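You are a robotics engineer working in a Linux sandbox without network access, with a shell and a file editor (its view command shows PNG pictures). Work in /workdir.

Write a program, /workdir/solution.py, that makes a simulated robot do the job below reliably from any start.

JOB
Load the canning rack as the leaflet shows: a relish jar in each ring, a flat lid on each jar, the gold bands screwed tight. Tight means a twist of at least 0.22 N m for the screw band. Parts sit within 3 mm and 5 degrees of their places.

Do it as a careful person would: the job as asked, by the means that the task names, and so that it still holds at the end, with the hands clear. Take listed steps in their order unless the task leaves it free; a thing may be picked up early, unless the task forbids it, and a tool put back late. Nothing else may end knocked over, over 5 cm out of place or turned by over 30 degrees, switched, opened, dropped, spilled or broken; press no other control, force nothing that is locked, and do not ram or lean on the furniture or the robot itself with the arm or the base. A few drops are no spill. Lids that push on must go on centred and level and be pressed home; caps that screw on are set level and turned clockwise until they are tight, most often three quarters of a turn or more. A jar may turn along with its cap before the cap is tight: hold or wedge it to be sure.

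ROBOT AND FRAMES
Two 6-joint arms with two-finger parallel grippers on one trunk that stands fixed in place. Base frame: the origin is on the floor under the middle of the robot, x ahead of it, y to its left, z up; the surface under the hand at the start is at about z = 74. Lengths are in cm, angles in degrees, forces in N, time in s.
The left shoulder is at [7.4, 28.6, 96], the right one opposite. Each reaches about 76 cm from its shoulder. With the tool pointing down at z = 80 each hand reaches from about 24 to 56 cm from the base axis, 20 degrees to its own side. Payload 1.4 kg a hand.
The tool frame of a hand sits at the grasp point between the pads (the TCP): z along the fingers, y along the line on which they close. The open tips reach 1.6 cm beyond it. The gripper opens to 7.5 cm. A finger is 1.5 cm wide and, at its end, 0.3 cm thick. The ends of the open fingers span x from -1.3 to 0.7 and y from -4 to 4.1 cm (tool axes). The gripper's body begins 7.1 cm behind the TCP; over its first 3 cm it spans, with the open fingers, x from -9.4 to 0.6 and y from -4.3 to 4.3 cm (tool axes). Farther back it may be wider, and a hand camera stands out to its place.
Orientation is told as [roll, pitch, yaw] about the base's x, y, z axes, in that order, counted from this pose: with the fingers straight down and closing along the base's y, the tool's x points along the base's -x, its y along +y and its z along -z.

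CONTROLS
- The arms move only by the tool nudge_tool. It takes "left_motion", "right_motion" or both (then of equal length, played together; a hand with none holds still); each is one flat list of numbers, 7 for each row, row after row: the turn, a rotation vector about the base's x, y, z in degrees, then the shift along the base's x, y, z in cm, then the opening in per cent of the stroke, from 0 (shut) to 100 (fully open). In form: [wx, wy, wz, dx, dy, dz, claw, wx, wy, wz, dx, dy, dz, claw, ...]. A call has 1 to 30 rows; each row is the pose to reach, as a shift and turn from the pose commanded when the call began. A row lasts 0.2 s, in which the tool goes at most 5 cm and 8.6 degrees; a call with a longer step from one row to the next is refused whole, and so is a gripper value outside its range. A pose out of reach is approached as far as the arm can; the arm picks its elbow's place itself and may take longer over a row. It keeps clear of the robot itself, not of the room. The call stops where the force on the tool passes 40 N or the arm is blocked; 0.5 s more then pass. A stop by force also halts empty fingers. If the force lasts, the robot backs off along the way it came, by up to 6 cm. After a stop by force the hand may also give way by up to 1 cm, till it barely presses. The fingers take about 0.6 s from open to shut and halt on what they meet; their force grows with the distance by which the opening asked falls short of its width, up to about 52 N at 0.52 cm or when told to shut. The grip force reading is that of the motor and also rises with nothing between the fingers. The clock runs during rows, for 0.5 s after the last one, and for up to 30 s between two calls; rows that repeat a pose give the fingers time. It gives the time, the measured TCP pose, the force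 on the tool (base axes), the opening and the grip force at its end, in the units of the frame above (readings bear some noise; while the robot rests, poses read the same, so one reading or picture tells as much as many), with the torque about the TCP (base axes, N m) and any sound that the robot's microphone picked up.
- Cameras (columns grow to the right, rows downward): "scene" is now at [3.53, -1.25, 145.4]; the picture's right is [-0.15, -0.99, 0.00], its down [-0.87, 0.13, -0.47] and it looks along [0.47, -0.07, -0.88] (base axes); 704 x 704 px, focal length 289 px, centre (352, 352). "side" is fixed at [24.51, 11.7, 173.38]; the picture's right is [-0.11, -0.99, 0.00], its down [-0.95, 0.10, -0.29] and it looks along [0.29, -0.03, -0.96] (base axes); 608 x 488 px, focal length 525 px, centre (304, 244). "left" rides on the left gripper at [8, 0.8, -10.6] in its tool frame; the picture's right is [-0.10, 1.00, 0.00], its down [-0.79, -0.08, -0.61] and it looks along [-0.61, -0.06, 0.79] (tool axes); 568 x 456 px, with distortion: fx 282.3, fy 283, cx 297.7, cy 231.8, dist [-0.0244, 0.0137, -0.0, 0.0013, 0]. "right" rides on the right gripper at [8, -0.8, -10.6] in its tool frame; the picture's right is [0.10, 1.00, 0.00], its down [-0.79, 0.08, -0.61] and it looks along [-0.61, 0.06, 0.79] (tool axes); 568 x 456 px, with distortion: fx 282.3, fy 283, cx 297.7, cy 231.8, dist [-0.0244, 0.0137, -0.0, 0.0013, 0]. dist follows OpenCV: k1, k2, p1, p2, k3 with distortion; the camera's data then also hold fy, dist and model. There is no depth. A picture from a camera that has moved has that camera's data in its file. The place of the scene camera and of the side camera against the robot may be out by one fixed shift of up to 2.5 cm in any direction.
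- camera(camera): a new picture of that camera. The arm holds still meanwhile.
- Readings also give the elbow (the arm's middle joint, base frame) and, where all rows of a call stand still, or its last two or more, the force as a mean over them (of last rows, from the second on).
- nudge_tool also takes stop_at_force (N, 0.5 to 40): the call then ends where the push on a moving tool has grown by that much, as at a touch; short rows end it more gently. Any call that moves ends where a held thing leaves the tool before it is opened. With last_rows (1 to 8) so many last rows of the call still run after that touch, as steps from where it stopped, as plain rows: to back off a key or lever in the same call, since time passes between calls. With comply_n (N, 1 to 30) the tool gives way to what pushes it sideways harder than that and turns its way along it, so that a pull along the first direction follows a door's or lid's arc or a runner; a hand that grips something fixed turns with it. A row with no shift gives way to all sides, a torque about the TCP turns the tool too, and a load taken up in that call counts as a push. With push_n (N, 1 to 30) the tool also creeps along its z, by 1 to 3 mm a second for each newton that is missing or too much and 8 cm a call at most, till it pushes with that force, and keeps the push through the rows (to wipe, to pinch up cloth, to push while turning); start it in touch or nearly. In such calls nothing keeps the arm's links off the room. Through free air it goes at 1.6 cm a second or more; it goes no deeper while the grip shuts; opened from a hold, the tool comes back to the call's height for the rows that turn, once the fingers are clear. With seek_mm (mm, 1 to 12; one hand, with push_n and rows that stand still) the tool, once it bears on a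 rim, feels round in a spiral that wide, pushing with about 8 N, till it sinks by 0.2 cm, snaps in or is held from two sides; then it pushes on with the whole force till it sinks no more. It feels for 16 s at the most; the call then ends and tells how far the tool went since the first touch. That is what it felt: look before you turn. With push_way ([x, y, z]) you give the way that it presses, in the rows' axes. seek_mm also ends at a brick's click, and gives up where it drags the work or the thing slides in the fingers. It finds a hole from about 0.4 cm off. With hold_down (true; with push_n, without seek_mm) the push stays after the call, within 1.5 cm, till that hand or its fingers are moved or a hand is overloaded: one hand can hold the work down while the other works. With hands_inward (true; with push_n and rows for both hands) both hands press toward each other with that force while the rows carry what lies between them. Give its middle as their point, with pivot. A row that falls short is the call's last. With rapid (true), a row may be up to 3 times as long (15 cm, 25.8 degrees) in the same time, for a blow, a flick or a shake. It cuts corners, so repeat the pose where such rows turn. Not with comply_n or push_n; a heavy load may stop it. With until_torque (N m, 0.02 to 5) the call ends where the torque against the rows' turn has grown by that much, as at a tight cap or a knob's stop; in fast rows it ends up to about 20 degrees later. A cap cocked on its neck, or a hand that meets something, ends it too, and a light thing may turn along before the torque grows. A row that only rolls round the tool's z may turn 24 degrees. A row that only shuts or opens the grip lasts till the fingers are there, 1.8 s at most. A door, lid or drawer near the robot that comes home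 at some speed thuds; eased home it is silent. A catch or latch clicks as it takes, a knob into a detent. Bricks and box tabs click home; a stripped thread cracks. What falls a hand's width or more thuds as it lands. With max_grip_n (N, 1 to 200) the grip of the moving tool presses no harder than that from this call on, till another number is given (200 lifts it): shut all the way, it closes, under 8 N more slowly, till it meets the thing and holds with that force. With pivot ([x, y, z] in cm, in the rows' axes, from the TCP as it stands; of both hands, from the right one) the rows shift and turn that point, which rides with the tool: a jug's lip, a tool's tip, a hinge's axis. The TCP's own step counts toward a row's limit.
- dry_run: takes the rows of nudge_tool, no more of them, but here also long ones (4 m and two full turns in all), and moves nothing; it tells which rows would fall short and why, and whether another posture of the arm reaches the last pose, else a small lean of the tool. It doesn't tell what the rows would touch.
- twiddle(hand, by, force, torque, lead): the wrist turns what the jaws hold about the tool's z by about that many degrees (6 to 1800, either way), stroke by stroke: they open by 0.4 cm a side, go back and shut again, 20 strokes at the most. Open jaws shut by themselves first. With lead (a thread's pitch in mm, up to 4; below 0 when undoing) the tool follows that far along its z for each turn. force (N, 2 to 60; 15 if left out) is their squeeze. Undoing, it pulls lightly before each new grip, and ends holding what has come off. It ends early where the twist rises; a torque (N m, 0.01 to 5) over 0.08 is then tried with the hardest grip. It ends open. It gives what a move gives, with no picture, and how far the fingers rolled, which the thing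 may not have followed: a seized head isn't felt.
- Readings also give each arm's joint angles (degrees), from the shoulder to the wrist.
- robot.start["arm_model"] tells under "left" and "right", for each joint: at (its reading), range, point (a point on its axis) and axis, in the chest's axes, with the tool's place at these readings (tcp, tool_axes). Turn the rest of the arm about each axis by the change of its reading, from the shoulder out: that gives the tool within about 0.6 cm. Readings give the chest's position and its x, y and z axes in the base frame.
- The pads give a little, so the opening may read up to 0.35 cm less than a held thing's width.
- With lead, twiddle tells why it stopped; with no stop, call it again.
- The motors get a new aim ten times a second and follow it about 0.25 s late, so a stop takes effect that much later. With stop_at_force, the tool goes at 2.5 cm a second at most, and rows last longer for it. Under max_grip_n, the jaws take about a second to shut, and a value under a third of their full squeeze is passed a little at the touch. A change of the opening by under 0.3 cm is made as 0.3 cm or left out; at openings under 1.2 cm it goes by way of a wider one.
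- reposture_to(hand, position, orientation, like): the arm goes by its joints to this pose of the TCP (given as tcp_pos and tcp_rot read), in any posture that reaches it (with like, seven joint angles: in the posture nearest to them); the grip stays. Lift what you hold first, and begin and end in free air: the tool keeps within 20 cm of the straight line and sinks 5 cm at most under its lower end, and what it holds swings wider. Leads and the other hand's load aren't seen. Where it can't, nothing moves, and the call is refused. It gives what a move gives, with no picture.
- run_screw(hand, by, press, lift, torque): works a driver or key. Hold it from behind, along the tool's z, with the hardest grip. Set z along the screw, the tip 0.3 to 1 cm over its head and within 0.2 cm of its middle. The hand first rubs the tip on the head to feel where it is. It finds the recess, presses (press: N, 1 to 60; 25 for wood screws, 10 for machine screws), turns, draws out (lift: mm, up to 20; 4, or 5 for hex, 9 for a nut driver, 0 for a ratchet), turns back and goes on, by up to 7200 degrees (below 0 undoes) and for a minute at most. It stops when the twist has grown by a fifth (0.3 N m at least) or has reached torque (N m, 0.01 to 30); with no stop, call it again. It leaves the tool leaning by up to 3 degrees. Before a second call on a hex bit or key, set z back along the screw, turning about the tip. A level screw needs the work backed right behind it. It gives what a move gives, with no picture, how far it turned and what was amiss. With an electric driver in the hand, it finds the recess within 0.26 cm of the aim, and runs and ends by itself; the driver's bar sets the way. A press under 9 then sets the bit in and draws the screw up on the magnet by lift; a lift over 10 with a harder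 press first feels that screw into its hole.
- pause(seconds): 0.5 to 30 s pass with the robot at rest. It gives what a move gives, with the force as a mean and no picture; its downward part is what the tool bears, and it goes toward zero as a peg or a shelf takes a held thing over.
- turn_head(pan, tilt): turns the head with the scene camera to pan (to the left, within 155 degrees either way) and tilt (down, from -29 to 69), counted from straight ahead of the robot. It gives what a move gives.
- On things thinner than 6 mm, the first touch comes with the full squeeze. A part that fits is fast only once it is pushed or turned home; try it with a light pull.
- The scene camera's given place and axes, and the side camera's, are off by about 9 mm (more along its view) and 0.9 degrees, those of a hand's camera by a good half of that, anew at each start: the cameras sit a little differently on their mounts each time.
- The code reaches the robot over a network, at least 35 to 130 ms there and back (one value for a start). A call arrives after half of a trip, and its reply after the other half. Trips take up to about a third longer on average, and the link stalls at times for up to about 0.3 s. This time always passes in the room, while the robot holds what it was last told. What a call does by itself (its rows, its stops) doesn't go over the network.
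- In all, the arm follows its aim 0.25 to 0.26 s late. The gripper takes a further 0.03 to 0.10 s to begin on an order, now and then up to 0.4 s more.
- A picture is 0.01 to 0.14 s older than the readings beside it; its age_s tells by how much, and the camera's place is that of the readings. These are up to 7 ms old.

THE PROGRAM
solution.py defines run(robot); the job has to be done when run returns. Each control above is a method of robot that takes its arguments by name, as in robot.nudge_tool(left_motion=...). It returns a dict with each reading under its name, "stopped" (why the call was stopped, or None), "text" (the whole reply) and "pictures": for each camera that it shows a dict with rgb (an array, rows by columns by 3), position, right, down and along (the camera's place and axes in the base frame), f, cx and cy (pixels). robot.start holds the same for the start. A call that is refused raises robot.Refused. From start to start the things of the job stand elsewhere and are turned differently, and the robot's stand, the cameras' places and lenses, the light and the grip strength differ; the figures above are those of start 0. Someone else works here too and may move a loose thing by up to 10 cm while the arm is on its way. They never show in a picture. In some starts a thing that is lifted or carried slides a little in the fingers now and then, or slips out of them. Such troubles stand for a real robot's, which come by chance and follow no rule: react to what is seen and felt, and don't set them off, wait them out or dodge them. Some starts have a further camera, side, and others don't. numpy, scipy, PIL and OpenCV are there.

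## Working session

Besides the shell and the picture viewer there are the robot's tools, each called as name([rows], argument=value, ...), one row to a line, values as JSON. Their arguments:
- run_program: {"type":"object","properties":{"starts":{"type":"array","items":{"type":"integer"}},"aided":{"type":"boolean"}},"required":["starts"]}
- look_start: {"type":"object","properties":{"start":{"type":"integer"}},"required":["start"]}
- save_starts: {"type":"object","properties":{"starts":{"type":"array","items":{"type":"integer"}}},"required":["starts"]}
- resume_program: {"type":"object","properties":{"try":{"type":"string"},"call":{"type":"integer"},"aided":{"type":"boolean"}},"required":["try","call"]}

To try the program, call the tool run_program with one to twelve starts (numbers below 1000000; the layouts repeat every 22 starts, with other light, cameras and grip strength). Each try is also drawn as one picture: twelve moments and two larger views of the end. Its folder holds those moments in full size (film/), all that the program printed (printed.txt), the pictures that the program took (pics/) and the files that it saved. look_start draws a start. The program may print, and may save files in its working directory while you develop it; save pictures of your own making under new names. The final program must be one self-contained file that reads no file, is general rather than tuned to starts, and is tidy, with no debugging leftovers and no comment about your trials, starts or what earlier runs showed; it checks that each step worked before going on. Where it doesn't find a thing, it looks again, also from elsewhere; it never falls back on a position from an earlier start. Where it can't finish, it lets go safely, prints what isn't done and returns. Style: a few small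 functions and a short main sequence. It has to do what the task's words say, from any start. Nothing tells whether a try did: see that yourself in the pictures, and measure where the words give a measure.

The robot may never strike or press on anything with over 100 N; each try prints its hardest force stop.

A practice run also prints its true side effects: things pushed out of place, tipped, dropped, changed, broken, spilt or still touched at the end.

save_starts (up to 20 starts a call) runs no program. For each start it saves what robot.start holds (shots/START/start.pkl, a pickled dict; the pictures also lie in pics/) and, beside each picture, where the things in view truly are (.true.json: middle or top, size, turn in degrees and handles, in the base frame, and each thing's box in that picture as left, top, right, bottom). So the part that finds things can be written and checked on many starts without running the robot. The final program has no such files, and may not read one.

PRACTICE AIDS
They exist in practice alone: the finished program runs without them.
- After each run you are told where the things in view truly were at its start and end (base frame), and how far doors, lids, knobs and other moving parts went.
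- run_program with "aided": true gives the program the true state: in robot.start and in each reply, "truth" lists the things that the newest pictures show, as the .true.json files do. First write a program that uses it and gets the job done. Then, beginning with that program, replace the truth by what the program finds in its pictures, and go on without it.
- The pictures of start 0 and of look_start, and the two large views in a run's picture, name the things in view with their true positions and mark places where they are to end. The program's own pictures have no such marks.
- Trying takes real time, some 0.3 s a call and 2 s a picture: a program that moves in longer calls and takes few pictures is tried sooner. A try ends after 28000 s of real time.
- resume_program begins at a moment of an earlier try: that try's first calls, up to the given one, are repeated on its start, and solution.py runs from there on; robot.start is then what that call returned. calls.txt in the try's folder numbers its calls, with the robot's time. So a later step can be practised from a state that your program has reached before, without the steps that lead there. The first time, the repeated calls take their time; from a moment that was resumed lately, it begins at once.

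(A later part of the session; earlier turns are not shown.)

```bash
cd /workdir; cat src/a_core.py src/b_vision.py src/c_rack.py
```

```text
import collections
import contextlib
import copy
import functools
import itertools

import cv2
import numpy as np
from scipy.ndimage import distance_transform_edt, map_coordinates
from scipy.optimize import least_squares
from scipy.spatial import cKDTree
from scipy.spatial.transform import Rotation, Slerp

TABLE = 74.0
PLATE, PEG = TABLE + 0.8, TABLE + 2.2
DOT_PITCH = 1.4
JAR_WEIGHT = 2.5
TIGHT = 0.4
RING = np.array([4.78, 4.78, 0])
KINDS = ("jar", "lid", "band")
SIZE = {"rack": (11, 0), "jar": (2.95, 7.8), "lid": (2.55, 0.3), "band": (2.9, 1.4)}
CELLS = np.moveaxis(np.mgrid[0:110, -75:90, TABLE:TABLE + 1][..., 0], 0, -1)
LEDGE = np.array([17.5, 86.2])
PARK = np.array([25.0, 34, 101])
STIFFNESS = np.array([80, 80, 80, 10, 10, 10])
FRICTION = np.array([0.12, 0.32, 0.1, 0.2, 0.2, 0.22])
LIMITS = np.array([155, 78, 76, 110])
UP = np.array([0.0, 0.0, 1.0])
DOWN = np.diag([-1.0, 1.0, -1.0])
SIDE = {"left": 1, "right": -1}
MOUNT = {"left": ([8.0, 0.79, -10.68], [-28.46, -31.38, 91.76]),
         "right": ([8.0, -0.79, -10.68], [-30.58, -27.72, 81.09])}
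APEX = np.array([0.55, 3.9, 1.55])
FINGERTIP = np.array([0.7, 0, 1.6])
ERROR_SCALE = np.array([1.5, 2.5, 2.5, 2.5, 2.5, 2.5, 3, 3, 3, 0.8, 0.8, 0.6, 0.6, 0.6, 0.6, 0.6, 0.6])


def rot(vector):
    return Rotation.from_rotvec(vector, degrees=True).as_matrix()


def rotvec(matrix):
    return Rotation.from_matrix(matrix).as_rotvec(degrees=True)


def spin(angle):
    return rot(np.multiply.outer(angle, UP))


def aim(heading, pitch):
    """Tool axes with the jaws closing level and the fingers leaning by pitch toward heading."""
    return spin(heading) @ rot([0, -pitch, 0]) @ DOWN


def heading_of(axes):
    return np.degrees(np.arctan2(-axes[0, 1], axes[1, 1]))


def wrap(angle, period=360):
    return (angle + period / 2) % period - period / 2


def span(a, b):
    """Level distance."""
    return np.linalg.norm((a - b)[..., :2], axis=-1)


def forward(side, joints, error=np.zeros(17)):
    """Tool poses for rows of joint angles; error holds joint offsets, sag, base lean and base shift."""
    a = np.atleast_2d(joints)
    lean = np.radians(np.cumsum(a[:, 1:4], axis=1) - [0, 13.76, 0])
    levers = np.cumsum((np.sin(lean) * [0.46, 0.44, 0.42])[:, ::-1], axis=1)[:, ::-1]
    a = a + error[:6] + np.pad((levers - [0.7, 0.5, 0.1]) * error[6:9], ((0, 0), (1, 2)))
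    axes = rot([error[9], error[10], 0])
    point = np.array([6, 30 * side, 96]) + error[11:14]
    x, y, z = np.eye(3)
    links = ((z, 0, [2, 0, 0]), (y, 0, [0, 0, 26.4]), (y, 90, [24.5, 0, 6]), (y, 90, [0, 0, -7.4]),
             (x, 0, [0, 0, 0]), (z, 0, [-4.4, 0, -16.63]))
    for angle, (axis, zero, link) in zip(a.T, links):
        axes = axes @ rot(np.outer(angle - zero, axis))
        point = point + axes @ link
    return point, axes @ DOWN


def inverse(side, point, axes):
    """Joint angles for tool poses, and how far (cm) the arm is from being fully stretched."""
    wrist = point + axes @ [-4.4, 0, -16.63] - [6, 30 * side, 96]
    swing = np.degrees(np.arctan2(wrist[..., 1], wrist[..., 0]))
    lean, tip, roll = Rotation.from_matrix(spin(-swing) @ axes @ DOWN).as_euler("YXZ").T
    x = np.hypot(wrist[..., 0], wrist[..., 1]) - 2 + 7.4 * np.sin(lean)
    z = wrist[..., 2] + 7.4 * np.cos(lean)
    bend = np.arccos(np.clip((x * x + z * z - 26.4 ** 2 - 25.224 ** 2) / (2 * 26.4 * 25.224), -1, 1))
    shoulder = np.degrees(np.arctan2(x, z) - np.arctan2(25.224 * np.sin(bend), 26.4 + 25.224 * np.cos(bend)))
    elbow = np.degrees(bend) + 13.76
    joints = [swing, shoulder, elbow, np.degrees(lean) + 180 - shoulder - elbow, np.degrees(tip), np.degrees(roll)]
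    return np.stack(joints, axis=-1), 51.624 - np.hypot(x, z)


class View:
    """A picture and the pose of its camera."""

    def __init__(self, picture):
        self.rgb = picture["rgb"].astype(np.float32)
        self.point = np.array(picture["position"], float)
        self.axes = Rotation.from_matrix(np.array([picture[k] for k in ("right", "down", "along")]).T).as_matrix()
        self.lens = np.array([[picture["f"], 0, picture["cx"]], [0, picture.get("fy", picture["f"]), picture["cy"]],
                              [0, 0, 1.0]])
        self.dist = np.array(picture.get("dist", np.zeros(5)), float)

    def logs(self):
        return np.log(cv2.GaussianBlur(self.rgb, (0, 0), 0.7) + 8).transpose(2, 0, 1)

    def marks(self):
        return colour_marks(self.logs)

    def edges(self):
        return edge_marks(self.logs)

    def project(self, points):
        local = (points - self.point) @ self.axes
        xy = local[..., :2] / np.maximum(local[..., 2:], np.linalg.norm(local, axis=-1, keepdims=True) / 8)
        r2 = np.minimum((xy ** 2).sum(-1, keepdims=True), 4)
        k1, k2, _, p2, _ = self.dist
        xy = xy * (1 + k1 * r2 + k2 * r2 ** 2 + 2 * p2 * xy[..., :1]) + r2 * [p2, 0]
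        return xy * np.diag(self.lens)[:2] + self.lens[:2, 2]

    def shows(self, points):
        pixels = self.project(points)
        return ((pixels > 0) & (pixels < self.rgb.shape[1::-1])).all(-1)

    def rays(self, pixels):
        xy = cv2.undistortPoints(np.reshape(pixels, (-1, 1, 2)).astype(float), self.lens, self.dist)[:, 0]
        return np.c_[xy, np.ones(len(xy))] @ self.axes.T

    def on_level(self, pixels, z):
        rays = self.rays(pixels)
        return self.point + rays * (z - self.point[2]) / np.minimum(rays[:, 2:], -1e-3)

    def sample(self, image, points):
        return lookup(image, self.project(points))


def lookup(image, pixels):
    """Image values at rows of pixels; NaN outside the picture."""
    uv = np.clip(pixels, -9, 9999).astype(np.float32).reshape(-1, pixels.shape[-2], 2)
    values = cv2.remap(image, uv[..., 0], uv[..., 1], cv2.INTER_LINEAR, borderValue=(np.nan,) * 4)
    return values.reshape(pixels.shape[:-1] + image.shape[2:])


def circle(count):
    angle = np.linspace(0, 2 * np.pi, count, endpoint=False)
    return np.c_[np.cos(angle), np.sin(angle), np.zeros(count)]


# ---------------------------------------------------------------- finding the parts

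# Stretches of each outline: where, radius, height, and whether the kind's colour lies inside (1) or outside (-1).
OUTLINES = {
    "jar": [("far", 2.16, 6.6, 1), ("sides", 2.61, (1.5, 5), 1), ("near", 2.6, 0.75, 0.4), ("far", 2.48, 7.8, 0),
            ("near", 2.16, 6.62, 0), ("near", 2.25, 7.77, 0), ("sides", 2.95, (0.5, 5.5), 0), ("near", 2.92, 0.2, 0)],
    "body": [("sides", 2.6, (0.8, 5.5), 1), ("near", 2.57, 0.77, 0.4), ("sides", 2.94, (0.5, 3), 0),
             ("sides", 2.95, (3, 5.6), 0), ("near", 2.2, 6.6, 0), ("near", 2.96, 5.64, 0), ("near", 2.92, 0.12, 0)],
    "lid": [("far", 2.56, 0.3, 1), ("near", 2.56, 0.2, 1), ("far", 2.09, 0.33, 0), ("far", 1.95, 0.14, 0)],
    "band": [("far", 2.83, 1.38, 1), ("near", 2.93, 0, 1), ("near", 2.1, 1.38, -1), ("far", 2.07, 1.38, 0),
             ("near", 2.88, 1.35, 0), ("sides", 2.08, 1.38, 0)],
    "closed": [("sides", 2.6, (0.8, 5.5), 1), ("near", 2.57, 0.77, 0.4), ("sides", 2.94, (0.5, 3), 0),
               ("sides", 2.95, (3, 5.6), 0), ("near", 2.96, 5.64, 0), ("near", 2.92, 0.12, 0), ("near", 2.9, 6.7, 0),
               ("near", 2.84, 8.08, 0), ("sides", 2.88, (6.8, 8), 0)],
    "rack": [("far", 10.95, 0, 1), ("near", 10.95, 0, 1)]}
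COLOUR = {"jar": 0, "body": 0, "closed": 0, "band": 1, "lid": 2, "rack": 2}
LEAST = {"jar": 0.38, "band": 0.33, "lid": 0.55, "rack": 0.42}
SHOWN = {"jar": 0.3, "band": 0.62, "lid": 0.5}
SHARP = {"jar": 0.25, "body": 0.25, "closed": 0.25, "band": 0.35, "lid": 0.35}


def colour_marks(logs):
    """Per pixel, how much it looks like relish, like gold and like bare metal or paper."""
    red, green, blue = logs
    bright = np.percentile(red, 90)
    lit = (red > bright - 0.7) & (red < 5.54)
    tint = green - 0.61 * red - 0.39 * blue
    tint -= np.median(tint[lit])
    warmth = red - blue - min(np.percentile((red - blue)[lit], 3), 0.25)
    gold = np.clip(tint / 0.22, 0, 1) * np.clip((red - green - 0.12) / 0.12, 0, 1)
    relish = np.clip(abs(tint) / 0.15, 0, 1) * np.clip(1 - 2 * gold * (warmth > 1), 0, 1)
    shine = cv2.morphologyEx(blue, cv2.MORPH_CLOSE, np.ones((5, 5))) - bright
    pale = np.clip((0.36 - warmth) / 0.2, 0, 1) * np.clip((shine + 0.9) / 0.35, 0, 1)
    return np.dstack([relish, gold, pale]).astype(np.float32)


def edge_marks(logs):
    """Per pixel, how much an edge stands out from its surroundings, with twice the angle of its normal."""
    tones = np.dstack([logs[1], 1.5 * (logs[0] - logs[2])])
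    slopes = (cv2.Sobel(tones, -1, 1, 0) + 1j * cv2.Sobel(tones, -1, 0, 1)) / 8
    size = np.linalg.norm(slopes, axis=2) + 1e-6
    edges = (slopes ** 2).sum(2) / size / (0.4 * size + cv2.GaussianBlur(size, (0, 0), 2.5) + 0.012)
    return np.dstack([edges.real, edges.imag]).astype(np.float32)


def astride(view, stretch, centres, reach):
    """Pixels just inside and just outside one stretch of an outline, stood at each centre."""
    part, radius, height, _ = stretch
    step, toward = np.linspace(-1, 1, 20), view.point - centres
    tangent = np.arccos(np.minimum(radius / span(view.point, centres), 0.9))[:, None]
    angle = {"near": 1.4 * step, "far": np.pi + 1.55 * step, "sides": tangent * np.sign(step)}[part]
    angle = np.arctan2(toward[:, 1:2], toward[:, :1]) + angle
    outward = np.stack([np.cos(angle), np.sin(angle), 0 * angle], axis=-1)
    points = centres[:, None] + outward * radius + UP * np.interp(abs(step), [0, 1], np.broadcast_to(height, 2))[:, None]
    normal = np.cross(UP if part == "sides" else np.cross(UP, outward), points - view.point)
    normal *= np.sign((normal * outward).sum(-1, keepdims=True)) / np.linalg.norm(normal, axis=-1, keepdims=True)
    return view.project(points - reach * normal), view.project(points + reach * normal)


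def presence(view, kind, centres):
    """How fully the colour of a kind fills its outline and stops there."""
    colour, total = np.ascontiguousarray(view.marks[..., COLOUR[kind]]), 0
    for stretch in OUTLINES[kind]:
        if stretch[3]:
            inner, outer = astride(view, stretch, centres, np.sign(stretch[3]) * (0.9 if kind == "rack" else 0.45))
            fill = lookup(colour, inner) - (1.7 if COLOUR[kind] == 2 else 1) * lookup(colour, outer)
            total += abs(stretch[3]) * np.nan_to_num(fill).mean(1)
    return total / sum(abs(stretch[3]) for stretch in OUTLINES[kind])


def match(view, kind, centres, blur=0):
    """How well the edges of the picture run along the outline of a kind."""
    edges, total = cv2.GaussianBlur(view.edges, (0, 0), blur) if blur else view.edges, 0
    for stretch in OUTLINES[kind]:
        inner, outer = astride(view, stretch, centres, 0.01)
        normal = (outer - inner) @ [1, 1j]
        total += np.nan_to_num((lookup(edges, inner / 2 + outer / 2) @ [1, -1j] * (normal / abs(normal)) ** 2).real).mean(1)
    return total / len(OUTLINES[kind])


def grid(centre, radius, step, axes=np.eye(3)):
    offsets = np.mgrid[-radius:radius + 1e-6:step, -radius:radius + 1e-6:step, 0:1].reshape(3, -1).T
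    return centre + offsets[np.linalg.norm(offsets, axis=1) < radius + 1e-6] @ axes


def likeness(view, kind, centres):
    """A forgiving score for a kind standing at each centre."""
    return match(view, kind, centres, 1.3) + 0.5 * presence(view, kind, centres)


def polish(view, kind, best, guess, spread):
    """Climbs from best to where the outline matches most sharply, without straying far from guess."""
    ray = (best - view.point) / np.linalg.norm(best - view.point)
    across = np.cross(ray, UP) / np.linalg.norm(ray[:2])
    steps = np.mgrid[-2:3, -2:3, -2:3].reshape(3, -1).T @ [3 * ray, across, np.cross(ray, across)]
    for step, blur in ((0.08, 1), (0.05, 0.7), (0.03, 0), (0.02, 0)):
        centres = best + steps * step
        scores = match(view, kind, centres, blur) - 0.01 * (((centres - guess) / spread) ** 2).sum(1)
        weights = np.exp((scores - scores.max()) / 0.005)
        best = weights @ centres / weights.sum()
    return best, scores.max()


def fit(view, kind, guess, radius, doubt=0.3):
    """The foot of a part within radius of guess, whose height is in doubt by so much, and how clearly it shows."""
    centres, found = grid(guess, radius, 0.15), []
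    scores = likeness(view, kind, centres)
    for _ in range(4):
        best = centres[np.argmax(scores)]
        scores[span(centres, best) < 0.35] = -1
        found.append(polish(view, kind, best, guess, [radius, radius, doubt]))
    return max(found, key=lambda pair: pair[1])


def uncovered(view, mouth):
    """Whether the relish shows in the mouth of a jar."""
    return np.nanmean(view.sample(view.marks, grid(mouth, 1.7, 0.2))[:, 0]) > 0.25


def blank(view, foot, radius, height):
    """Takes the pixels of an upright cylinder out of the view's marks."""
    outline = view.project(foot + np.vstack([circle(16) * radius + UP * z for z in (0, height)]))
    for marks in (view.marks, view.edges):
        cv2.fillConvexPoly(marks, cv2.convexHull(outline.astype(np.int32)), (0, 0, 0))


def spot(view, kind, centres, count):
    """Up to count places where a kind shows, clearest first and in doubt the higher; each is then blanked."""
    found, centres, judge = [], centres[view.shows(centres)], likeness if kind == "lid" else presence
    while len(found) < count and len(centres):
        scores = np.concatenate([judge(view, kind, some) for some in np.array_split(centres, len(centres) // 4000 + 1)])
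        if scores.max() < LEAST[kind]:
            break
        best = centres[np.argmax(scores + 0.06 * centres[:, 2] - (scores < LEAST[kind]))]
        found.append(best if kind == "rack" else fit(view, kind, best, 0.8, 0.03)[0])
        blank(view, best, SIZE[kind][0], min(SIZE[kind][1], 6))
        centres = centres[(scores > LEAST[kind] / 2) & (span(centres, best) > 4.5)]
    return found


def read_table(view, centre):
    """Cells of the table that show wood, paper, and paper that stands up; the rack at centre tells what white is."""
    red, _, blue = np.log(cv2.GaussianBlur(view.rgb, (0, 0), 1) + 8).transpose(2, 0, 1)
    warmth = view.sample(red - blue, CELLS) - np.percentile(view.sample(red - blue, grid(centre, 9, 0.5)), 30)
    away = span(CELLS, centre)
    brown = warmth > 0.78 * np.nanpercentile(warmth[abs(away - 15) < 2], 70)
    white = (warmth < 0.23) & (view.sample(red, CELLS) > np.percentile(red, 90) - 0.8)
    white &= (away > 13) & (CELLS[..., 0] > LEDGE[0] + 4)
    wood, paper, standing = np.zeros((3, *away.shape), np.uint8)
    for mask in (brown, white):
        solid = cv2.morphologyEx(mask.astype(np.uint8), cv2.MORPH_OPEN, np.ones((3, 3)))
        for contour in cv2.findContours(solid, cv2.RETR_EXTERNAL, cv2.CHAIN_APPROX_NONE)[0]:
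            if cv2.contourArea(contour) > 300:
                upright = mask is white and CELLS[contour[:, 0, 1], 0, 0].max() > 85
                cv2.fillPoly(standing if upright else paper if mask is white else wood, [contour], 1)
                if upright:
                    cv2.fillConvexPoly(standing, cv2.convexHull(contour), 1)
    return wood > 0, paper + standing > 0, standing > 0


# ---------------------------------------------------------------- the rack and the fingers as landmarks

def largest_blob(mask):
    _, labels, stats, _ = cv2.connectedComponentsWithStats(mask.astype(np.uint8))
    return np.nonzero(labels == 1 + np.argmax(stats[1:, 4]))


def finger_apexes(red):
    """Pixels of the two open fingertips, dark against a bright background."""
    red = cv2.GaussianBlur(red, (0, 0), 0.7)
    apexes = []
    for left, lean in ((170, 0.35), (320, -0.45)):
        area = red[150:300, left:left + 120]
        level = 0.65 * np.percentile(area[-30:], 20) + 0.35 * np.median(area[:50])
        v, u = largest_blob(cv2.morphologyEx((area < level).astype(np.uint8), cv2.MORPH_OPEN, np.ones((3, 3))))
        top = np.argmin(v - lean * u)
        u, v = u[top] + left, v[top] + 150
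        zoom = cv2.resize(red[v - 8:v + 9, u - 8:u + 9], None, fx=8, fy=8, interpolation=cv2.INTER_CUBIC)
        b, a = largest_blob(zoom < np.percentile(zoom, [8, 60]).mean())
        end = b - lean * a < (b - lean * a).min() + 16
        apexes.append([u - 8.5 + (a[end].mean() + 0.5) / 8, v - 8.5 + (b[end].mean() + 0.5) / 8])
    return np.array(apexes)


def dark_dots(view):
    grey = cv2.GaussianBlur(view.rgb.mean(2), (0, 0), 0.6)
    paper = cv2.morphologyEx(grey, cv2.MORPH_CLOSE, cv2.getStructuringElement(cv2.MORPH_ELLIPSE, (17, 17)))
    _, _, stats, centres = cv2.connectedComponentsWithStats((grey < 0.55 * paper).astype(np.uint8))
    width, height, area = stats[:, 2:].T
    round_ = (area > 0.45 * width * height) & (np.maximum(width, height) < 2.8 * np.minimum(width, height))
    return centres[(area >= 4) & (area < 260) & round_]


def index_dots(flat):
    """Whole lattice indices of the plate's dots, grown outward from a regular patch."""
    gaps, near = cKDTree(flat).query(flat, 5)
    pitch = np.median(gaps[:, 1:3])
    steps = (flat[near[:, 1:]] - flat[:, None]) @ [1, 1j]
    regular = abs(abs(steps) / pitch - 1) < 0.15
    turn = np.angle((steps[regular] ** 4).sum()) / 4
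    seeds = flat[regular.all(1)]
    if not len(seeds) or not 0.7 < pitch / DOT_PITCH < 1.4:
        return None
    seed = seeds[np.argmin(np.linalg.norm(seeds - seeds.mean(0), axis=1))]
    index = (flat - seed) @ spin(np.degrees(turn))[:2, :2] / pitch
    for radius, slack in ((2.3, 0.25), (3.5, 0.25), (5, 0.2), (7, 0.2), (10, 0.15), (20, 0.13), (20, 0.13)):
        whole = np.round(index)
        keep = (np.linalg.norm(index - whole, axis=1) < slack) & (np.linalg.norm(whole, axis=1) < radius)
        warp = cv2.findHomography(flat[keep], whole[keep])[0] if keep.sum() > 5 else None
        if warp is None:
            return None
        index = cv2.perspectiveTransform(flat[None], warp)[0]
    return whole, keep, seed, np.degrees(turn)


def fit_camera(view, points, pixels):
    point, axes = view.point, view.axes

    def misses(change):
        view.point, view.axes = point + change[:3], rot(change[3:]) @ axes
        return (view.project(points) - pixels).ravel()

    return np.median(abs(misses(least_squares(misses, np.zeros(6), loss="soft_l1", f_scale=0.5).x)))


def sight_rack(view, centre, yaw):
    """The camera's pose in the frame of the rack, from the dots and the rim of its plate, or None."""
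    pixels = dark_dots(view)
    flat = view.on_level(pixels, PLATE)[:, :2]
    near = np.linalg.norm(flat - centre[:2], axis=1) < 16
    lattice = index_dots(flat[near]) if near.sum() > 25 else None
    if lattice is None or lattice[1].sum() < 25:
        return None
    whole, keep, seed, turn = lattice
    frame = spin(yaw + wrap(turn - yaw, 90))
    dots = np.c_[whole[keep] * DOT_PITCH, np.zeros(keep.sum())] @ spin(turn).T @ frame
    local = copy.copy(view)
    local.point, local.axes = (view.point - [*seed, PLATE]) @ frame, frame.T @ view.axes
    fit_camera(local, dots, pixels[near][keep])
    red, blue = view.rgb[..., 0], view.rgb[..., 2]
    warmth = np.where(red > 60, (red - blue) / (red + blue + 20), np.nan)
    middles = (np.mgrid[-7:8, -7:8, 0:1].reshape(3, -1).T + np.round(dots.mean(0) / DOT_PITCH)) * DOT_PITCH
    inner, outer = (local.sample(warmth, middles[:, None] + circle(90) * radius) for radius in (10.5, 11.3))
    stray = (np.linalg.norm(dots - middles[:, None], axis=2) > 11).sum(1)
    foreseen = np.interp(span(middles, local.point + local.axes @ view.axes.T @ (centre - view.point)), [0.7, 1.3], [3, 0])
    middle = middles[np.argmax(np.nansum(np.clip(outer - inner, -0.2, 0.2), axis=1) - 0.2 * stray + foreseen)]
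    local.point = local.point - middle
    inside = np.linalg.norm(dots - middle, axis=1) < 10
    if inside.sum() < 20 or fit_camera(local, (dots - middle)[inside], pixels[near][keep][inside]) > 0.6:
        return None
    return local.point, local.axes


def handle_marks(view, centre, yaw):
    """How clearly a picture shows the bars of the handles toward yaw and opposite it, grey against the wood."""
    warmth = np.log(view.rgb[..., 0] + 8) - np.log(view.rgb[..., 2] + 8)
    bars = centre + np.array([[(x, y, 4.3) for y in np.linspace(-2, 2, 12)] for x in (11.25, -11.25)]) @ spin(yaw).T
    across = np.cross(spin(yaw)[:, 1], bars - view.point)
    across /= np.linalg.norm(across, axis=-1, keepdims=True)
    bar, *sides = (view.sample(warmth, bars + across * shift) for shift in (0, 0.45, -0.45))
    return np.nansum(np.clip(np.minimum(*sides) - bar, 0, 1))
```

```bash
cd /workdir; cat src/d_arm.py src/e_bench.py src/f_plan.py
```

```text
# ---------------------------------------------------------------- the arms

class Trouble(Exception):
    """A step did not go as planned."""


def chain(corners, gap):
    """Points at most gap apart along a polyline."""
    corners = np.array(corners, float)
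    return np.vstack([np.linspace(a, b, int(np.linalg.norm(b - a) / gap) + 1, endpoint=False)
                      for a, b in zip(corners, corners[1:])] + [corners[-1:]])


@functools.lru_cache
def hand_balls(claw):
    """Balls (x, y, z, radius) in the tool's frame that outline the hand."""
    x, z = chain([(0.7, -6.6), (0.65, 1.5), (-0.4, 1.5), (-1.5, 0), (-3, -2), (-4.3, -3.3), (-8.6, -5), (-8.6, -6.6)], 1).T
    inner = np.full_like(x, claw * 0.0375)
    fingers = [np.c_[x, side * y, z, 0 * x] for side in (1, -1) for y in (inner, inner + np.interp(z, [-6, 1.5], [2, 0.3]))]
    body = chain([(x, y, -7.8, 0.7) for x, y in ((-0.1, 3.6), (-8.7, 3.6), (-8.7, -3.6), (-0.1, -3.6), (-0.1, 3.6))], 1.5)
    wrist = chain([(-4.4, 0, -10.5, 3), (-4.4, 0, -16.6, 4), (-4.4, 0, -24, 4)], 3)
    return np.vstack([*fingers, body, wrist, chain([(-1.5, 0, -12.2, 0.9), (7, 0, -11.8, 0.9)], 1.5), [(8.8, 0, -11.7, 1.9)]])


class Arm:
    """One arm, addressed in true poses: its readings are corrected by a model fitted to its camera's views."""

    def __init__(self, robot, name):
        self.robot, self.name, self.side = robot, name, SIDE[name]
        self.shoulder = np.array([6.0, 30 * self.side, 96])
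        self.error, self.mount = np.zeros(17), np.array(MOUNT[name][0])
        self.claw, self.load, self.sightings = 100, None, []
        self.take(robot.start)
        self.begin()

    def begin(self):
        """Starts afresh from where the hand is."""
        self.sent, self.aimed, self.goal = self.read, self.read, self.pose
        self.trim, self.drag, self.press = np.zeros(6), np.zeros(6), 0

    def take(self, reply):
        axes = Rotation.from_euler("xyz", reply[self.name + "_tcp_rot"], degrees=True).as_matrix() @ DOWN
        self.read = np.array(reply[self.name + "_tcp_pos"]), axes
        self.width = reply[self.name + "_grip_width"]
        self.twist = reply[self.name + "_moment"][2]
        self.reply = reply

    @property
    def pose(self):
        return self.to_true(*self.read)

    def bearing(self, point):
        return np.degrees(np.arctan2(point[..., 1] - self.shoulder[1], point[..., 0] - self.shoulder[0]))

    def to_true(self, point, axes):
        joints, _ = inverse(self.side, point, axes)
        (plain,), (plain_axes,) = forward(self.side, joints)
        (true,), (true_axes,) = forward(self.side, joints, self.error)
        return true + point - plain, true_axes @ plain_axes.T @ axes

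    def to_read(self, point, axes):
        read, read_axes = point, axes
        for _ in range(4):
            true, true_axes = self.to_true(read, read_axes)
            read, read_axes = read + point - true, axes @ true_axes.T @ read_axes
        return read, read_axes

    def levers(self, joints):
        """How many metres the tool rises for each radian of each joint."""
        points, _ = forward(self.side, joints + np.vstack([np.zeros(6), np.eye(6) * 0.01]))
        return (points[1:, 2] - points[0, 2]) / 100 / np.radians(0.01)

    def give(self):
        """How many cm the hand yields to one newton from below."""
        return 100 * (self.levers(inverse(self.side, *self.read)[0]) ** 2 / STIFFNESS).sum()

    def lead(self, point, axes):
        """The pose to command so that the soft, rubbing joints get to this read pose and press down as asked."""
        joints, before = inverse(self.side, point, axes)[0], inverse(self.side, *self.aimed)[0]
        self.aimed, self.drag = (point, axes), np.clip(self.drag + (joints - before) / 0.08, -1, 1)
        bend = FRICTION * self.drag - np.degrees(self.press * self.levers(joints) / STIFFNESS)
        (plain, bent), (plain_axes, bent_axes) = forward(self.side, [joints, joints + bend])
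        return point + bent - plain, bent_axes @ plain_axes.T @ axes

    def look(self):
        view = View(self.robot.camera(camera=self.name)["pictures"][self.name])
        axes = view.axes @ rot(MOUNT[self.name][1]).T
        view.read = view.point - axes @ MOUNT[self.name][0], axes
        return self.locate(view)

    def locate(self, view):
        view.tool = point, axes = self.to_true(*view.read)
        view.point = point + axes @ self.mount
        view.axes = axes @ rot(self.error[14:]) @ rot(MOUNT[self.name][1])
        return view

    def find_mount(self, views):
        """Places the camera on the hand from where the open fingertips appear."""
        view = self.locate(views[0])
        rays = view.rays(finger_apexes(np.max([v.rgb[..., 0] for v in views], axis=0))) @ view.tool[1]
        rays /= np.linalg.norm(rays[:, ::2], axis=1, keepdims=True)
        self.mount = APEX * [1, 0, 1] - rays.mean(0) * 2 * APEX[1] / (rays[1, 1] - rays[0, 1])

    def send(self, poses, **options):
        """Plays read poses as rows."""
        for first in range(0, len(poses), 30):
            point, axes = self.sent
            rows = [[*rotvec(a @ axes.T), *(p - point), self.claw] for p, a in poses[first:first + 30]]
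            self.take(self.robot.nudge_tool(**{self.name + "_motion": np.ravel(rows).tolist()}, **options))
            self.sent = poses[first + len(rows) - 1]
            short = "out of reach" in self.reply["text"] and np.linalg.norm(self.read[0] - self.sent[0]) > 2.5
            if self.reply["stopped"] or short:
                self.begin()
                raise Trouble(f"the {self.name} arm stopped: {self.reply['stopped'] or 'out of reach'}")

    def follow(self, path, speed=10, rest=1, press=0):
        """An eased move through true poses at about speed cm/s."""
        self.goal, self.press = path[-1], press - (JAR_WEIGHT if self.load and self.load[0] == "jar" else 0)
        path = [self.aimed] + [(p + self.trim[:3], rot(self.trim[3:]) @ a) for p, a in itertools.starmap(self.to_read, path)]
        points, turns = np.array([p for p, _ in path]), Rotation.from_matrix([a for _, a in path])
        times = [np.linalg.norm(np.diff(points, axis=0), axis=1) / speed, (turns[1:] * turns[:-1].inv()).magnitude() / 0.68,
                 abs(np.diff(inverse(self.side, points, turns.as_matrix())[0][:, :4], axis=0)).max(1) / 50]
        times = np.r_[0, np.cumsum(np.max(times, axis=0) + 1e-4)]
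        steps = np.minimum(np.arange(1, 400) / 3, 1)
        count = np.searchsorted([np.minimum(steps[:n], steps[:n][::-1]).sum() for n in range(400)], times[-1] / 0.2)
        shares = np.cumsum(np.minimum(steps[:count], steps[:count][::-1]))
        moments = np.r_[shares / shares[-1], [1] * rest] * times[-1]
        rows = np.array([np.interp(moments, times, column) for column in points.T]).T
        turns = Slerp(times, turns)(moments).as_matrix()
        outward = (rows - self.shoulder) / np.linalg.norm(rows - self.shoulder, axis=1, keepdims=True)
        rows += outward * np.minimum(inverse(self.side, rows, turns)[1] - 0.25, 0)[:, None]
        self.send([self.lead(*pose) for pose in zip(rows, turns)])

    def move(self, point, axes=None, **options):
        self.follow([(point, self.goal[1] if axes is None else axes)], **options)

    def rise(self, height, **options):
        self.move(self.goal[0] + UP * height, **options)

    def relax(self):
        """Stops pushing toward a goal that the hand has not reached."""
        self.aimed, self.trim = self.sent, np.zeros(6)
        self.move(*self.pose)

    def hop(self):
        """Goes up in one step, which also frees a hand that has come too near the robot's ledge."""
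        self.send([(self.sent[0] + UP * 4, self.sent[1])] * 3)
        self.aimed, self.goal = self.sent, self.pose

    def jaws(self, claw, force=200):
        self.claw = claw
        self.send([self.sent] * (2 if claw else 5), max_grip_n=force)

    def settle(self, within=0.12, most=2.5):
        """Takes out what friction and load leave between the goal and the readings."""
        target, target_axes = self.to_read(*self.goal)
        for _ in range(3):
            miss = np.r_[target - self.read[0], rotvec(target_axes @ self.read[1].T)]
            if np.linalg.norm(miss[:3] * [1, 1, 0.6]) < within and np.linalg.norm(miss[3:]) < 10 * within:
                break
            step = 0.7 * miss
            self.trim += step
            if np.linalg.norm(self.trim[:3]) > most:
                raise Trouble(f"something holds the {self.name} hand back")
            self.send([self.lead(self.aimed[0] + step[:3], rot(step[3:]) @ self.aimed[1])] * 2)

    def reaches(self, points, axes, claw=100):
        """How many cm the arm has to spare at these poses, also from the robot's body and the other, parked, hand."""
        joints, _ = inverse(self.side, points, axes)
        plain, plain_axes = forward(self.side, joints)
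        true, true_axes = forward(self.side, joints, self.error)
        points, axes, balls = points + plain - true, plain_axes @ true_axes.transpose(0, 2, 1) @ axes, hand_balls(claw)
        joints, slack = inverse(self.side, points, axes)
        centres = points[:, None] + balls[:, :3] @ axes.transpose(0, 2, 1)
        body = np.minimum((centres[..., ::2] - LEDGE).max(2), span(centres, self.shoulder) - 8.5) - balls[:, 3]
        other = span(points - 10 * axes[..., 2], PARK * [1, -self.side, 1]) - 17
        return np.min([slack - 0.3, (LIMITS - abs(joints[:, 2:])).min(1) / 4, 2 * body.min(1), other], axis=0)


def calibrate(arms, centre):
    """Fits the errors of the arms to their sightings of the rack; returns its centre, its turn and each misfit."""
    def misfits(values):
        rows = []
        for arm, error in zip(arms, values[3:].reshape(-1, 17) * ERROR_SCALE):
            reads, read_axes, places, frames = map(np.array, zip(*arm.sightings))
            points, axes = forward(arm.side, inverse(arm.side, reads, read_axes)[0], error)
            racks = axes @ rot(error[14:]) @ rot(MOUNT[arm.name][1]) @ frames.transpose(0, 2, 1)
            middles = points + axes @ arm.mount - np.einsum("nij,nj->ni", racks, places)
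            turns = rotvec(spin(-values[2]) @ racks)
            rows.append(np.c_[(middles - [*values[:2], PLATE]) / 0.08, turns / 0.2])
        return np.vstack(rows)

    _, axes, _, frame = arms[0].sightings[0]
    start = np.r_[centre[:2], heading_of(axes @ rot(MOUNT[arms[0].name][1]) @ frame.T), np.zeros(17 * len(arms))]
    values = least_squares(lambda v: np.r_[misfits(v).ravel(), v[3:]], start, loss="soft_l1", f_scale=2).x
    for arm, error in zip(arms, values[3:].reshape(-1, 17) * ERROR_SCALE):
        arm.error = error
        arm.goal = arm.to_true(*arm.aimed)
    return np.array([*values[:2], PLATE]), values[2], np.linalg.norm(misfits(values), axis=1)


# ---------------------------------------------------------------- what stands where

def depth_in_hull(points):
    """For each cell of the table, how far it lies inside the hull of the points; below zero outside."""
    hull = np.zeros(CELLS.shape[:2], np.uint8)
    cv2.fillConvexPoly(hull, cv2.convexHull(np.round(points - CELLS[0, 0])[:, 1::-1].astype(np.int32)), 1)
    return distance_transform_edt(hull) - distance_transform_edt(hull == 0)


class Bench:
    """The rack, how far each ring has got (0 empty to 4 tight), the loose parts and the room for the hands."""

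    def __init__(self, view, centre, yaw=0.0):
        self.centre, self.yaw, self.home = centre, yaw, (centre, yaw)
        self.held, self.focus, self.slides = [0, 0, 0, 0], None, 0
        self.loose = {kind: [] for kind in KINDS}
        self.pegs, self.ghosts, self.failures, self.seen = [], [], [], list(centre + circle(12) * 9)
        self.wood, self.paper, self.standing = read_table(view, centre)
        self.map_room()

    def ring(self, index):
        return self.centre + spin(self.yaw + 90 * index) @ RING

    def handle(self, end):
        return self.centre + spin(self.yaw + end) @ [11.25, 0, 0]

    def moved(self, centre, yaw):
        other = copy.copy(self)
        other.centre, other.yaw = centre, yaw
        return other

    def about(self):
        return sum(self.loose.values(), self.pegs)

    def wanted(self, kind):
        return sum(stage <= KINDS.index(kind) for stage in self.held)

    def sight(self, view):
        """Takes the rack's pose from a hand's picture, if that shows enough of the plate."""
        seen = sight_rack(view, self.centre, self.yaw)
        if seen:
            frame = view.axes @ seen[1].T
            self.centre, self.yaw = view.point - frame @ seen[0], heading_of(frame)
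        return seen

    def map_room(self):
        """For each cell, how much table seems to lie round it, how much surely does, and the room above it."""
        seen, wood, robot = self.seen + self.about(), list(CELLS[self.wood]), [(x, y, 0) for x in (0, 32) for y in (42, -42)]
        self.table = np.minimum(depth_in_hull(seen + wood), distance_transform_edt(~self.paper) - 20 * self.paper)
        self.firm = np.minimum(self.table, depth_in_hull(seen) + 8)
        self.room = np.minimum(np.maximum(depth_in_hull(wood + robot) - 1.2, 5.3 + depth_in_hull(seen + robot)),
                               distance_transform_edt(~self.standing))

    def posts(self, skip=None):
        """Upright cylinders (x, y, radius, top) around all that stands about, but for the part at skip."""
        parts = [(*foot[:2], SIZE[kind][0], foot[2] + SIZE[kind][1]) for kind in KINDS for foot in self.loose[kind]]
        parts += [(*self.ring(i)[:2], 2.95, PLATE + 7.7 + 0.15 * stage) for i, stage in enumerate(self.held) if stage]
        parts = [part for part in parts if skip is None or np.hypot(*(skip[:2] - part[:2])) > 2]
        handles = [self.handle(end) + spin(self.yaw) @ (0, y, 0) for end in (0, 180) for y in (-1.8, -0.6, 0.6, 1.8)]
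        return np.array(parts + [(*self.centre[:2], 11, PLATE + 0.2)]
                        + [(*self.ring(i)[:2], 3.5, PLATE + 2.9) for i in range(4)]
                        + [(*point[:2], 0.7, PLATE + 4.5) for point in handles]
                        + [(*peg[:2], *size) for peg in self.pegs + self.loose["lid"] if peg[2] > PEG - 1
                           for size in ((5, TABLE + 1.3), (1.5, PEG))])

    def gaps(self, points, axes, balls, skip=None):
        """For each pose and ball: its distance beside and above each post, and its distance to the room's bounds."""
        centres = points[:, None] + balls[:, :3] @ np.swapaxes(axes, -1, -2)
        x, y, radius, top = self.posts(skip).T
        beside = np.hypot(centres[..., :1] - x, centres[..., 1:2] - y) - radius
        room = map_coordinates(self.room, np.moveaxis(centres - CELLS[0, 0], -1, 0)[:2], order=1)
        return beside, centres[..., 2:] - top, np.minimum(room, np.where(balls[:, 3], centres[..., 2] - TABLE, 9))

    def clearance(self, points, axes, claw, skip=None):
        """How far the hand stays from everything at each pose."""
        balls = hand_balls(claw)
        beside, above, room = self.gaps(points, axes, balls, skip)
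        gap = np.where((beside > 0) & (above > 0), np.hypot(beside, above), np.maximum(beside, above)).min(-1)
        return (np.minimum(gap, room) - balls[:, 3]).min(1)

    def nearest_free(self, arm, point, axes):
        """The place nearest to point, on its level, that the hand can take with these axes."""
        points = grid(point, 36, 1.5)
        points = points[arm.reaches(points, np.broadcast_to(axes, (len(points), 3, 3))) > 1.5]
        for place in points[np.argsort(np.linalg.norm(points - point, axis=1))]:
            if self.clearance(place[None], axes, 100)[0] > 2.2:
                return place
        raise Trouble("no room for the hand")


def travel(arm, bench, point, axes, **options):
    """Takes the hand to a pose: up, across no higher than needed to clear everything, and down."""
    start, start_axes = arm.goal
    headings = [arm.bearing(p) + wrap(heading_of(a @ DOWN) - arm.bearing(p)) for p, a in (arm.goal, (point, axes))]
    shares = np.linspace(0, 1, int(max(np.linalg.norm(point - start) / 1.5, abs(headings[1] - headings[0]) / 8)) + 2)
    leans = Rotation.from_matrix([spin(-headings[0]) @ start_axes, spin(-headings[1]) @ axes])
    turns = spin(np.interp(shares, [0, 1], headings)) @ Slerp([0, 1], leans)(shares).as_matrix()
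    points = start + np.outer(shares, point - start)
    balls = hand_balls(arm.claw or 80)
    if arm.load:
        kind, foot, plan = arm.load
        balls = np.vstack([balls, np.c_[foot + circle(12) * SIZE[kind][0] @ aim(0, plan.pitch), np.zeros(12)]])
    beside, above, _ = bench.gaps(points, turns, balls)
    ledge = (points[:, None] + balls[:, :3] @ turns.transpose(0, 2, 1))[..., ::2] - LEDGE
    beside, above = np.dstack([beside, ledge[..., 0]]), np.dstack([above, ledge[..., 1]])
    margins = balls[:, 3:] + (1.5 if arm.load and arm.load[0] == "jar" else 2.5)
    lifts = np.where(beside < margins, margins + 0.7 - above, 0).max((1, 2))
    apart = np.maximum(abs(np.subtract.outer(*[np.arange(len(shares))] * 2)) - 1, 0)
    points[:, 2] = np.maximum(points[:, 2], np.where(lifts > 0, points[:, 2] + lifts - 1.5 * apart, 0).max(1))
    arm.trim = np.zeros(6)
    arm.follow([*zip(points, turns), (point, axes)], **{"speed": 10 if arm.load else 18, **options})


# ---------------------------------------------------------------- choosing grips

Grip = collections.namedtuple("Grip", "pad height claw force width")
Plan = collections.namedtuple("Plan", "cost arm grip pitch heading")
BODY = Grip((-0.2, 0, 0.7), 4.7, 100, 200, 5.82)
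NECK = Grip((-0.2, 0, 1.3), 7.15, 96, 200, 5.3)
PINCH = Grip((-0.2, 0, 2.0), 7.15, 96, 200, 5.1)
LID = Grip((0.25, 0, 1.25), 0.15, 84, 16, 5.05)
RIM = Grip((0.1, 0, 1.0), 0.1, 100, 5, 5.25)
BAND = Grip((0.2, 0, 1.1), 0.8, 94, 36, 5.7)
HOLD = Grip((-0.38, 0, 1.58), 4.55, 94, 200, 5.82)
TURN = Grip((-0.38, 0, 1.75), 1.1, 92, 200, 5.7)
HANDLE = Grip((-0.6, 0, -0.2), 4.3, 45, 200, 0.3)
GRIPS = {"jar": (BODY, NECK, PINCH), "lid": (LID,), "band": (BAND,)}
SEAT = {"jar": 0, "lid": 7.65, "band": 6.7}
PITCHES = np.array([0, 4, 8, 14, 20, 25, 30, 35, 40, 45, 49, 53, 58, 63, 68, 72, 75])
SWINGS = np.arange(-100, 101, 10)
FACING_PITCHES = ((63, 50), (61, 53), (65, 48))
STAND_OFF = 4.5


def hand_at(foot, grip, axes):
    return foot + UP * grip.height - axes @ grip.pad


def hidden(camera, foot):
    """Whether the robot's ledge hides a part from a camera."""
    share = (LEDGE[0] - camera[..., 0]) / np.maximum(foot[0] - 2.5 - camera[..., 0], 0.1)
    return (share > 0) & (camera[..., 2] + share * (foot[2] - camera[..., 2]) < LEDGE[1])


def efforts(arm, bench, foot, grip, headings, pitch, drop=0):
    """For each heading, how awkward it is to hold a part there; infinite where the hand cannot."""
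    axes = aim(headings, pitch)
    points = hand_at(foot, grip, axes)
    before = points - axes[..., 2] * STAND_OFF
    spare = np.min([arm.reaches(stop, axes, grip.claw) for stop in (points, before, points + UP * drop)], axis=0)
    gap = np.zeros(len(points))
    if spare.max() > 0:
        gaps = [bench.clearance(stop[spare > 0], axes[spare > 0], grip.claw, foot) for stop in (points, before)]
        gap[spare > 0] = np.minimum(*gaps)
    cost = 0.012 * abs(wrap(headings - arm.bearing(foot))) + 0.05 * abs(pitch - 20) + 2 * hidden(before + axes @ arm.mount, foot)
    return np.where(gap > 0.3, cost + 5 * np.maximum(1.5 - gap, 0) + 0.7 * np.maximum(2.5 - spare, 0), np.inf)


def ways_to_hold(arms, bench, foot, grips):
    """The easiest heading for each arm, grip and pitch that can hold a part at foot; what has failed there costs more."""
    plans, foot = {}, np.maximum(foot, [LEDGE[0] + 1, -np.inf, 0])
    for arm, grip, pitch in itertools.product(arms, grips, PITCHES):
        costs = efforts(arm, bench, foot, grip, arm.bearing(foot) + SWINGS, pitch) + 4 * grips.index(grip)
        for place, plan in bench.failures:
            if plan.arm is arm and span(place, foot) < 2:
                costs += 3 * (abs(plan.pitch - pitch) < 6) + 3 * (abs(wrap(arm.bearing(foot) + SWINGS - plan.heading)) < 25)
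        if np.isfinite(costs.min()):
            plans[arm, grip, pitch] = Plan(costs.min(), arm, grip, pitch, arm.bearing(foot) + SWINGS[np.argmin(costs)])
    return plans


def stroke(arm, bench, foot, pitch):
    """The headings, clockwise, of the longest stroke by which this arm can turn about the top of a jar."""
    headings = arm.bearing(foot) + np.arange(90, -91, -5)
    axes = aim(headings, pitch)
    easy = np.isfinite(efforts(arm, bench, foot, BAND, headings, pitch))
    easy &= arm.reaches(hand_at(foot, BAND, axes), axes) > 1.8
    runs = [[heading for heading, _ in run] for good, run in
            itertools.groupby(zip(headings, easy), lambda pair: pair[1]) if good]
    return max(runs, key=len, default=[])


def hover(kind, pitch):
    """How high a part is held over its place for the camera to see both."""
    return 5 if kind == "jar" else np.interp(pitch, [0, 20, 35], [11, 7, 5])


def ways_to_seat(arms, bench, kind, ring):
    """For each arm and pitch, how to bring a part to a ring; lids and bands come at the start of a stroke."""
    foot, grip, plans = bench.ring(ring) + UP * SEAT[kind], GRIPS[kind][0], {}
    for arm, pitch in itertools.product(arms, PITCHES[PITCHES <= 45]):
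        headings = arm.bearing(foot) + SWINGS if kind == "jar" else np.array(stroke(arm, bench, foot, pitch))
        if len(headings) > 6:
            costs = efforts(arm, bench, foot, grip, headings, pitch, hover(kind, pitch))
            costs += 0 if kind == "jar" else 500 / (headings - headings[-1] + 1)
            if np.isfinite(costs.min()):
                plans[arm, grip, pitch] = Plan(costs.min(), arm, grip, pitch, headings[np.argmin(costs)])
    return plans


def cheapest(plans):
    return min(plans, key=lambda plan: plan.cost, default=Plan(np.inf, *[None] * 4))


def easiest_pair(picks, seats):
    """The cost, pick and seating of the easiest way that keeps one grip for both."""
    pairs = [(picks[key].cost + seats[key].cost, picks[key], seats[key]) for key in picks if key in seats]
    return min(pairs, key=lambda pair: pair[0], default=(np.inf, cheapest(picks.values()), None))


def next_move(arms, bench, kind, seats):
    """A loose part, how to pick it up and the ring it is for, hardest ring first."""
    picks = [ways_to_hold(arms, bench, foot, GRIPS[kind]) for foot in bench.loose[kind]]
    for ring in sorted(seats, key=lambda ring: -cheapest(seats[ring].values()).cost):
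        pairs = [easiest_pair(plans, seats[ring]) for plans in picks]
        index = np.argmin([pair[0] for pair in pairs])
        if pairs[index][2]:
            return index, pairs[index][1], ring
    index = np.argmin([cheapest(plans.values()).cost for plans in picks])
    if not picks[index]:
        raise Trouble(f"no hand can get at a {kind}")
    return index, cheapest(picks[index].values()), ring


def plan_for(arm, bench, kind, foot, ring):
    """How this arm picks a part up and seats it; no seating if the part has to be brought nearer first."""
    picks = ways_to_hold([arm], bench, foot, GRIPS[kind])
    if not picks:
        raise Trouble(f"the {arm.name} hand cannot get at the {kind}")
    return easiest_pair(picks, ways_to_seat([arm], bench, kind, ring))[1:]


def free_spot(bench, kind, pick):
    """A clear place on the table, within easy reach, where the hand can set down what it holds, and its heading."""
    spots, posts, ways = CELLS[::2, ::2][bench.firm[::2, ::2] > 6], bench.posts(), []
    spots = spots[(span(spots[:, None], posts[:, :3]) - posts[:, 2]).min(1) > SIZE[kind][0] + 1.5]
    aways = abs(span(spots, pick.arm.shoulder) - 52) + 0.3 * span(spots, pick.arm.goal[0])
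    for spot, away in zip(spots[np.argsort(aways)[:150]], np.sort(aways)):
        headings = pick.arm.bearing(spot) + SWINGS[5:-5]
        costs = efforts(pick.arm, bench, spot, pick.grip, headings, pick.pitch)
        ways.append((costs.min() + 0.3 * away, spot, headings[np.argmin(costs)]))
    cost, spot, heading = min(ways, key=lambda way: way[0], default=(np.inf, None, None))
    if np.isinf(cost):
        raise Trouble(f"no free place for the {kind}")
    return spot, heading


def way_to_tighten(arms, bench, ring):
    """How one hand can hold a jar while the other, facing it, turns the band: a plan for each."""
    foot, ways = bench.ring(ring), []
    for (holder, turner), (low, high) in itertools.product((arms, arms[::-1]), FACING_PITCHES):
        headings = -90 * holder.side + np.arange(-72, 73, 6)
        costs = efforts(holder, bench, foot, HOLD, headings, low) + np.max(
            [efforts(turner, bench, foot + UP * SEAT["band"], TURN, headings + 180 + turn, high) for turn in (6, -6)], 0)
        best = np.argmin(costs)
        ways.append((Plan(costs[best], holder, HOLD, low, headings[best]), Plan(0, turner, TURN, high, headings[best] + 180)))
    return min(ways, key=lambda way: way[0].cost)


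def place_to_tighten(arms, bench, ring):
    """The nearest other pose of the rack around which both hands get at this ring with ease."""
    spots = CELLS[::2, ::2][(bench.firm[::2, ::2] > 11) | (span(CELLS[::2, ::2], bench.centre) < 1.5)]
    spots = [spot + UP * (PLATE - TABLE) for spot in spots if all(span(spot, part) > 16.5 for part in bench.about())]
    moves = [move for move in itertools.product(spots, range(-165, 181, 15)) if move[1] or span(move[0], bench.centre) > 3]
    for spot, turn in sorted(moves, key=lambda move: span(move[0], bench.centre) + 0.1 * abs(move[1])):
        near, far = sorted(span(bench.moved(spot, bench.yaw + turn).ring(ring), arm.shoulder) for arm in arms)
        around = (bench.moved(spot + miss, bench.yaw + turn) for miss in circle(4) * 1.3)
        if near + far < 116 and far < 67.5 and all(way_to_tighten(arms, moved, ring)[0].cost < 10.5 for moved in around):
            return spot, bench.yaw + turn
    raise Trouble("no place where both hands reach the jar")


def route_to(bench, centre, yaw):
    """The bench at each step of sliding the rack to a pose, round what stands about."""
    turn = wrap(yaw - bench.yaw)
    shares = np.linspace(0, 1, int(max(span(centre, bench.centre) / 2, abs(turn) / 8)) + 2)
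    points = bench.centre + np.outer(shares, centre - bench.centre) * [1, 1, 0]
    for part in bench.about() * 8:
        points[1:-1] += (points[1:-1] - part) * [1, 1, 0] * np.maximum(17 / span(points[1:-1], part) - 1, 0)[:, None]
    return [bench.moved(point, bench.yaw + share * turn) for point, share in zip(points, shares)]


def way_to_slide(arms, route):
    """The grip on a handle that takes the rack farthest along a route: its plan, the handle and the stretch done."""
    ways = []
    for arm, end, facing, pitch in itertools.product(arms, (0, 180), (90, 270), (0, 10, 20, 33)):
        costs = [efforts(arm, stop, stop.handle(end), HANDLE, np.array([stop.yaw + end + facing]), pitch)[0] for stop in route]
        steps = np.argmax(np.r_[np.isinf(costs), True])
        if steps > 1:
            ways.append((Plan(max(costs[:steps]) - 10 * steps, arm, HANDLE, pitch, route[0].yaw + end + facing), end, route[:steps]))
    if not ways:
        raise Trouble("no hand can slide the rack")
    return min(ways, key=lambda way: way[0].cost)
```

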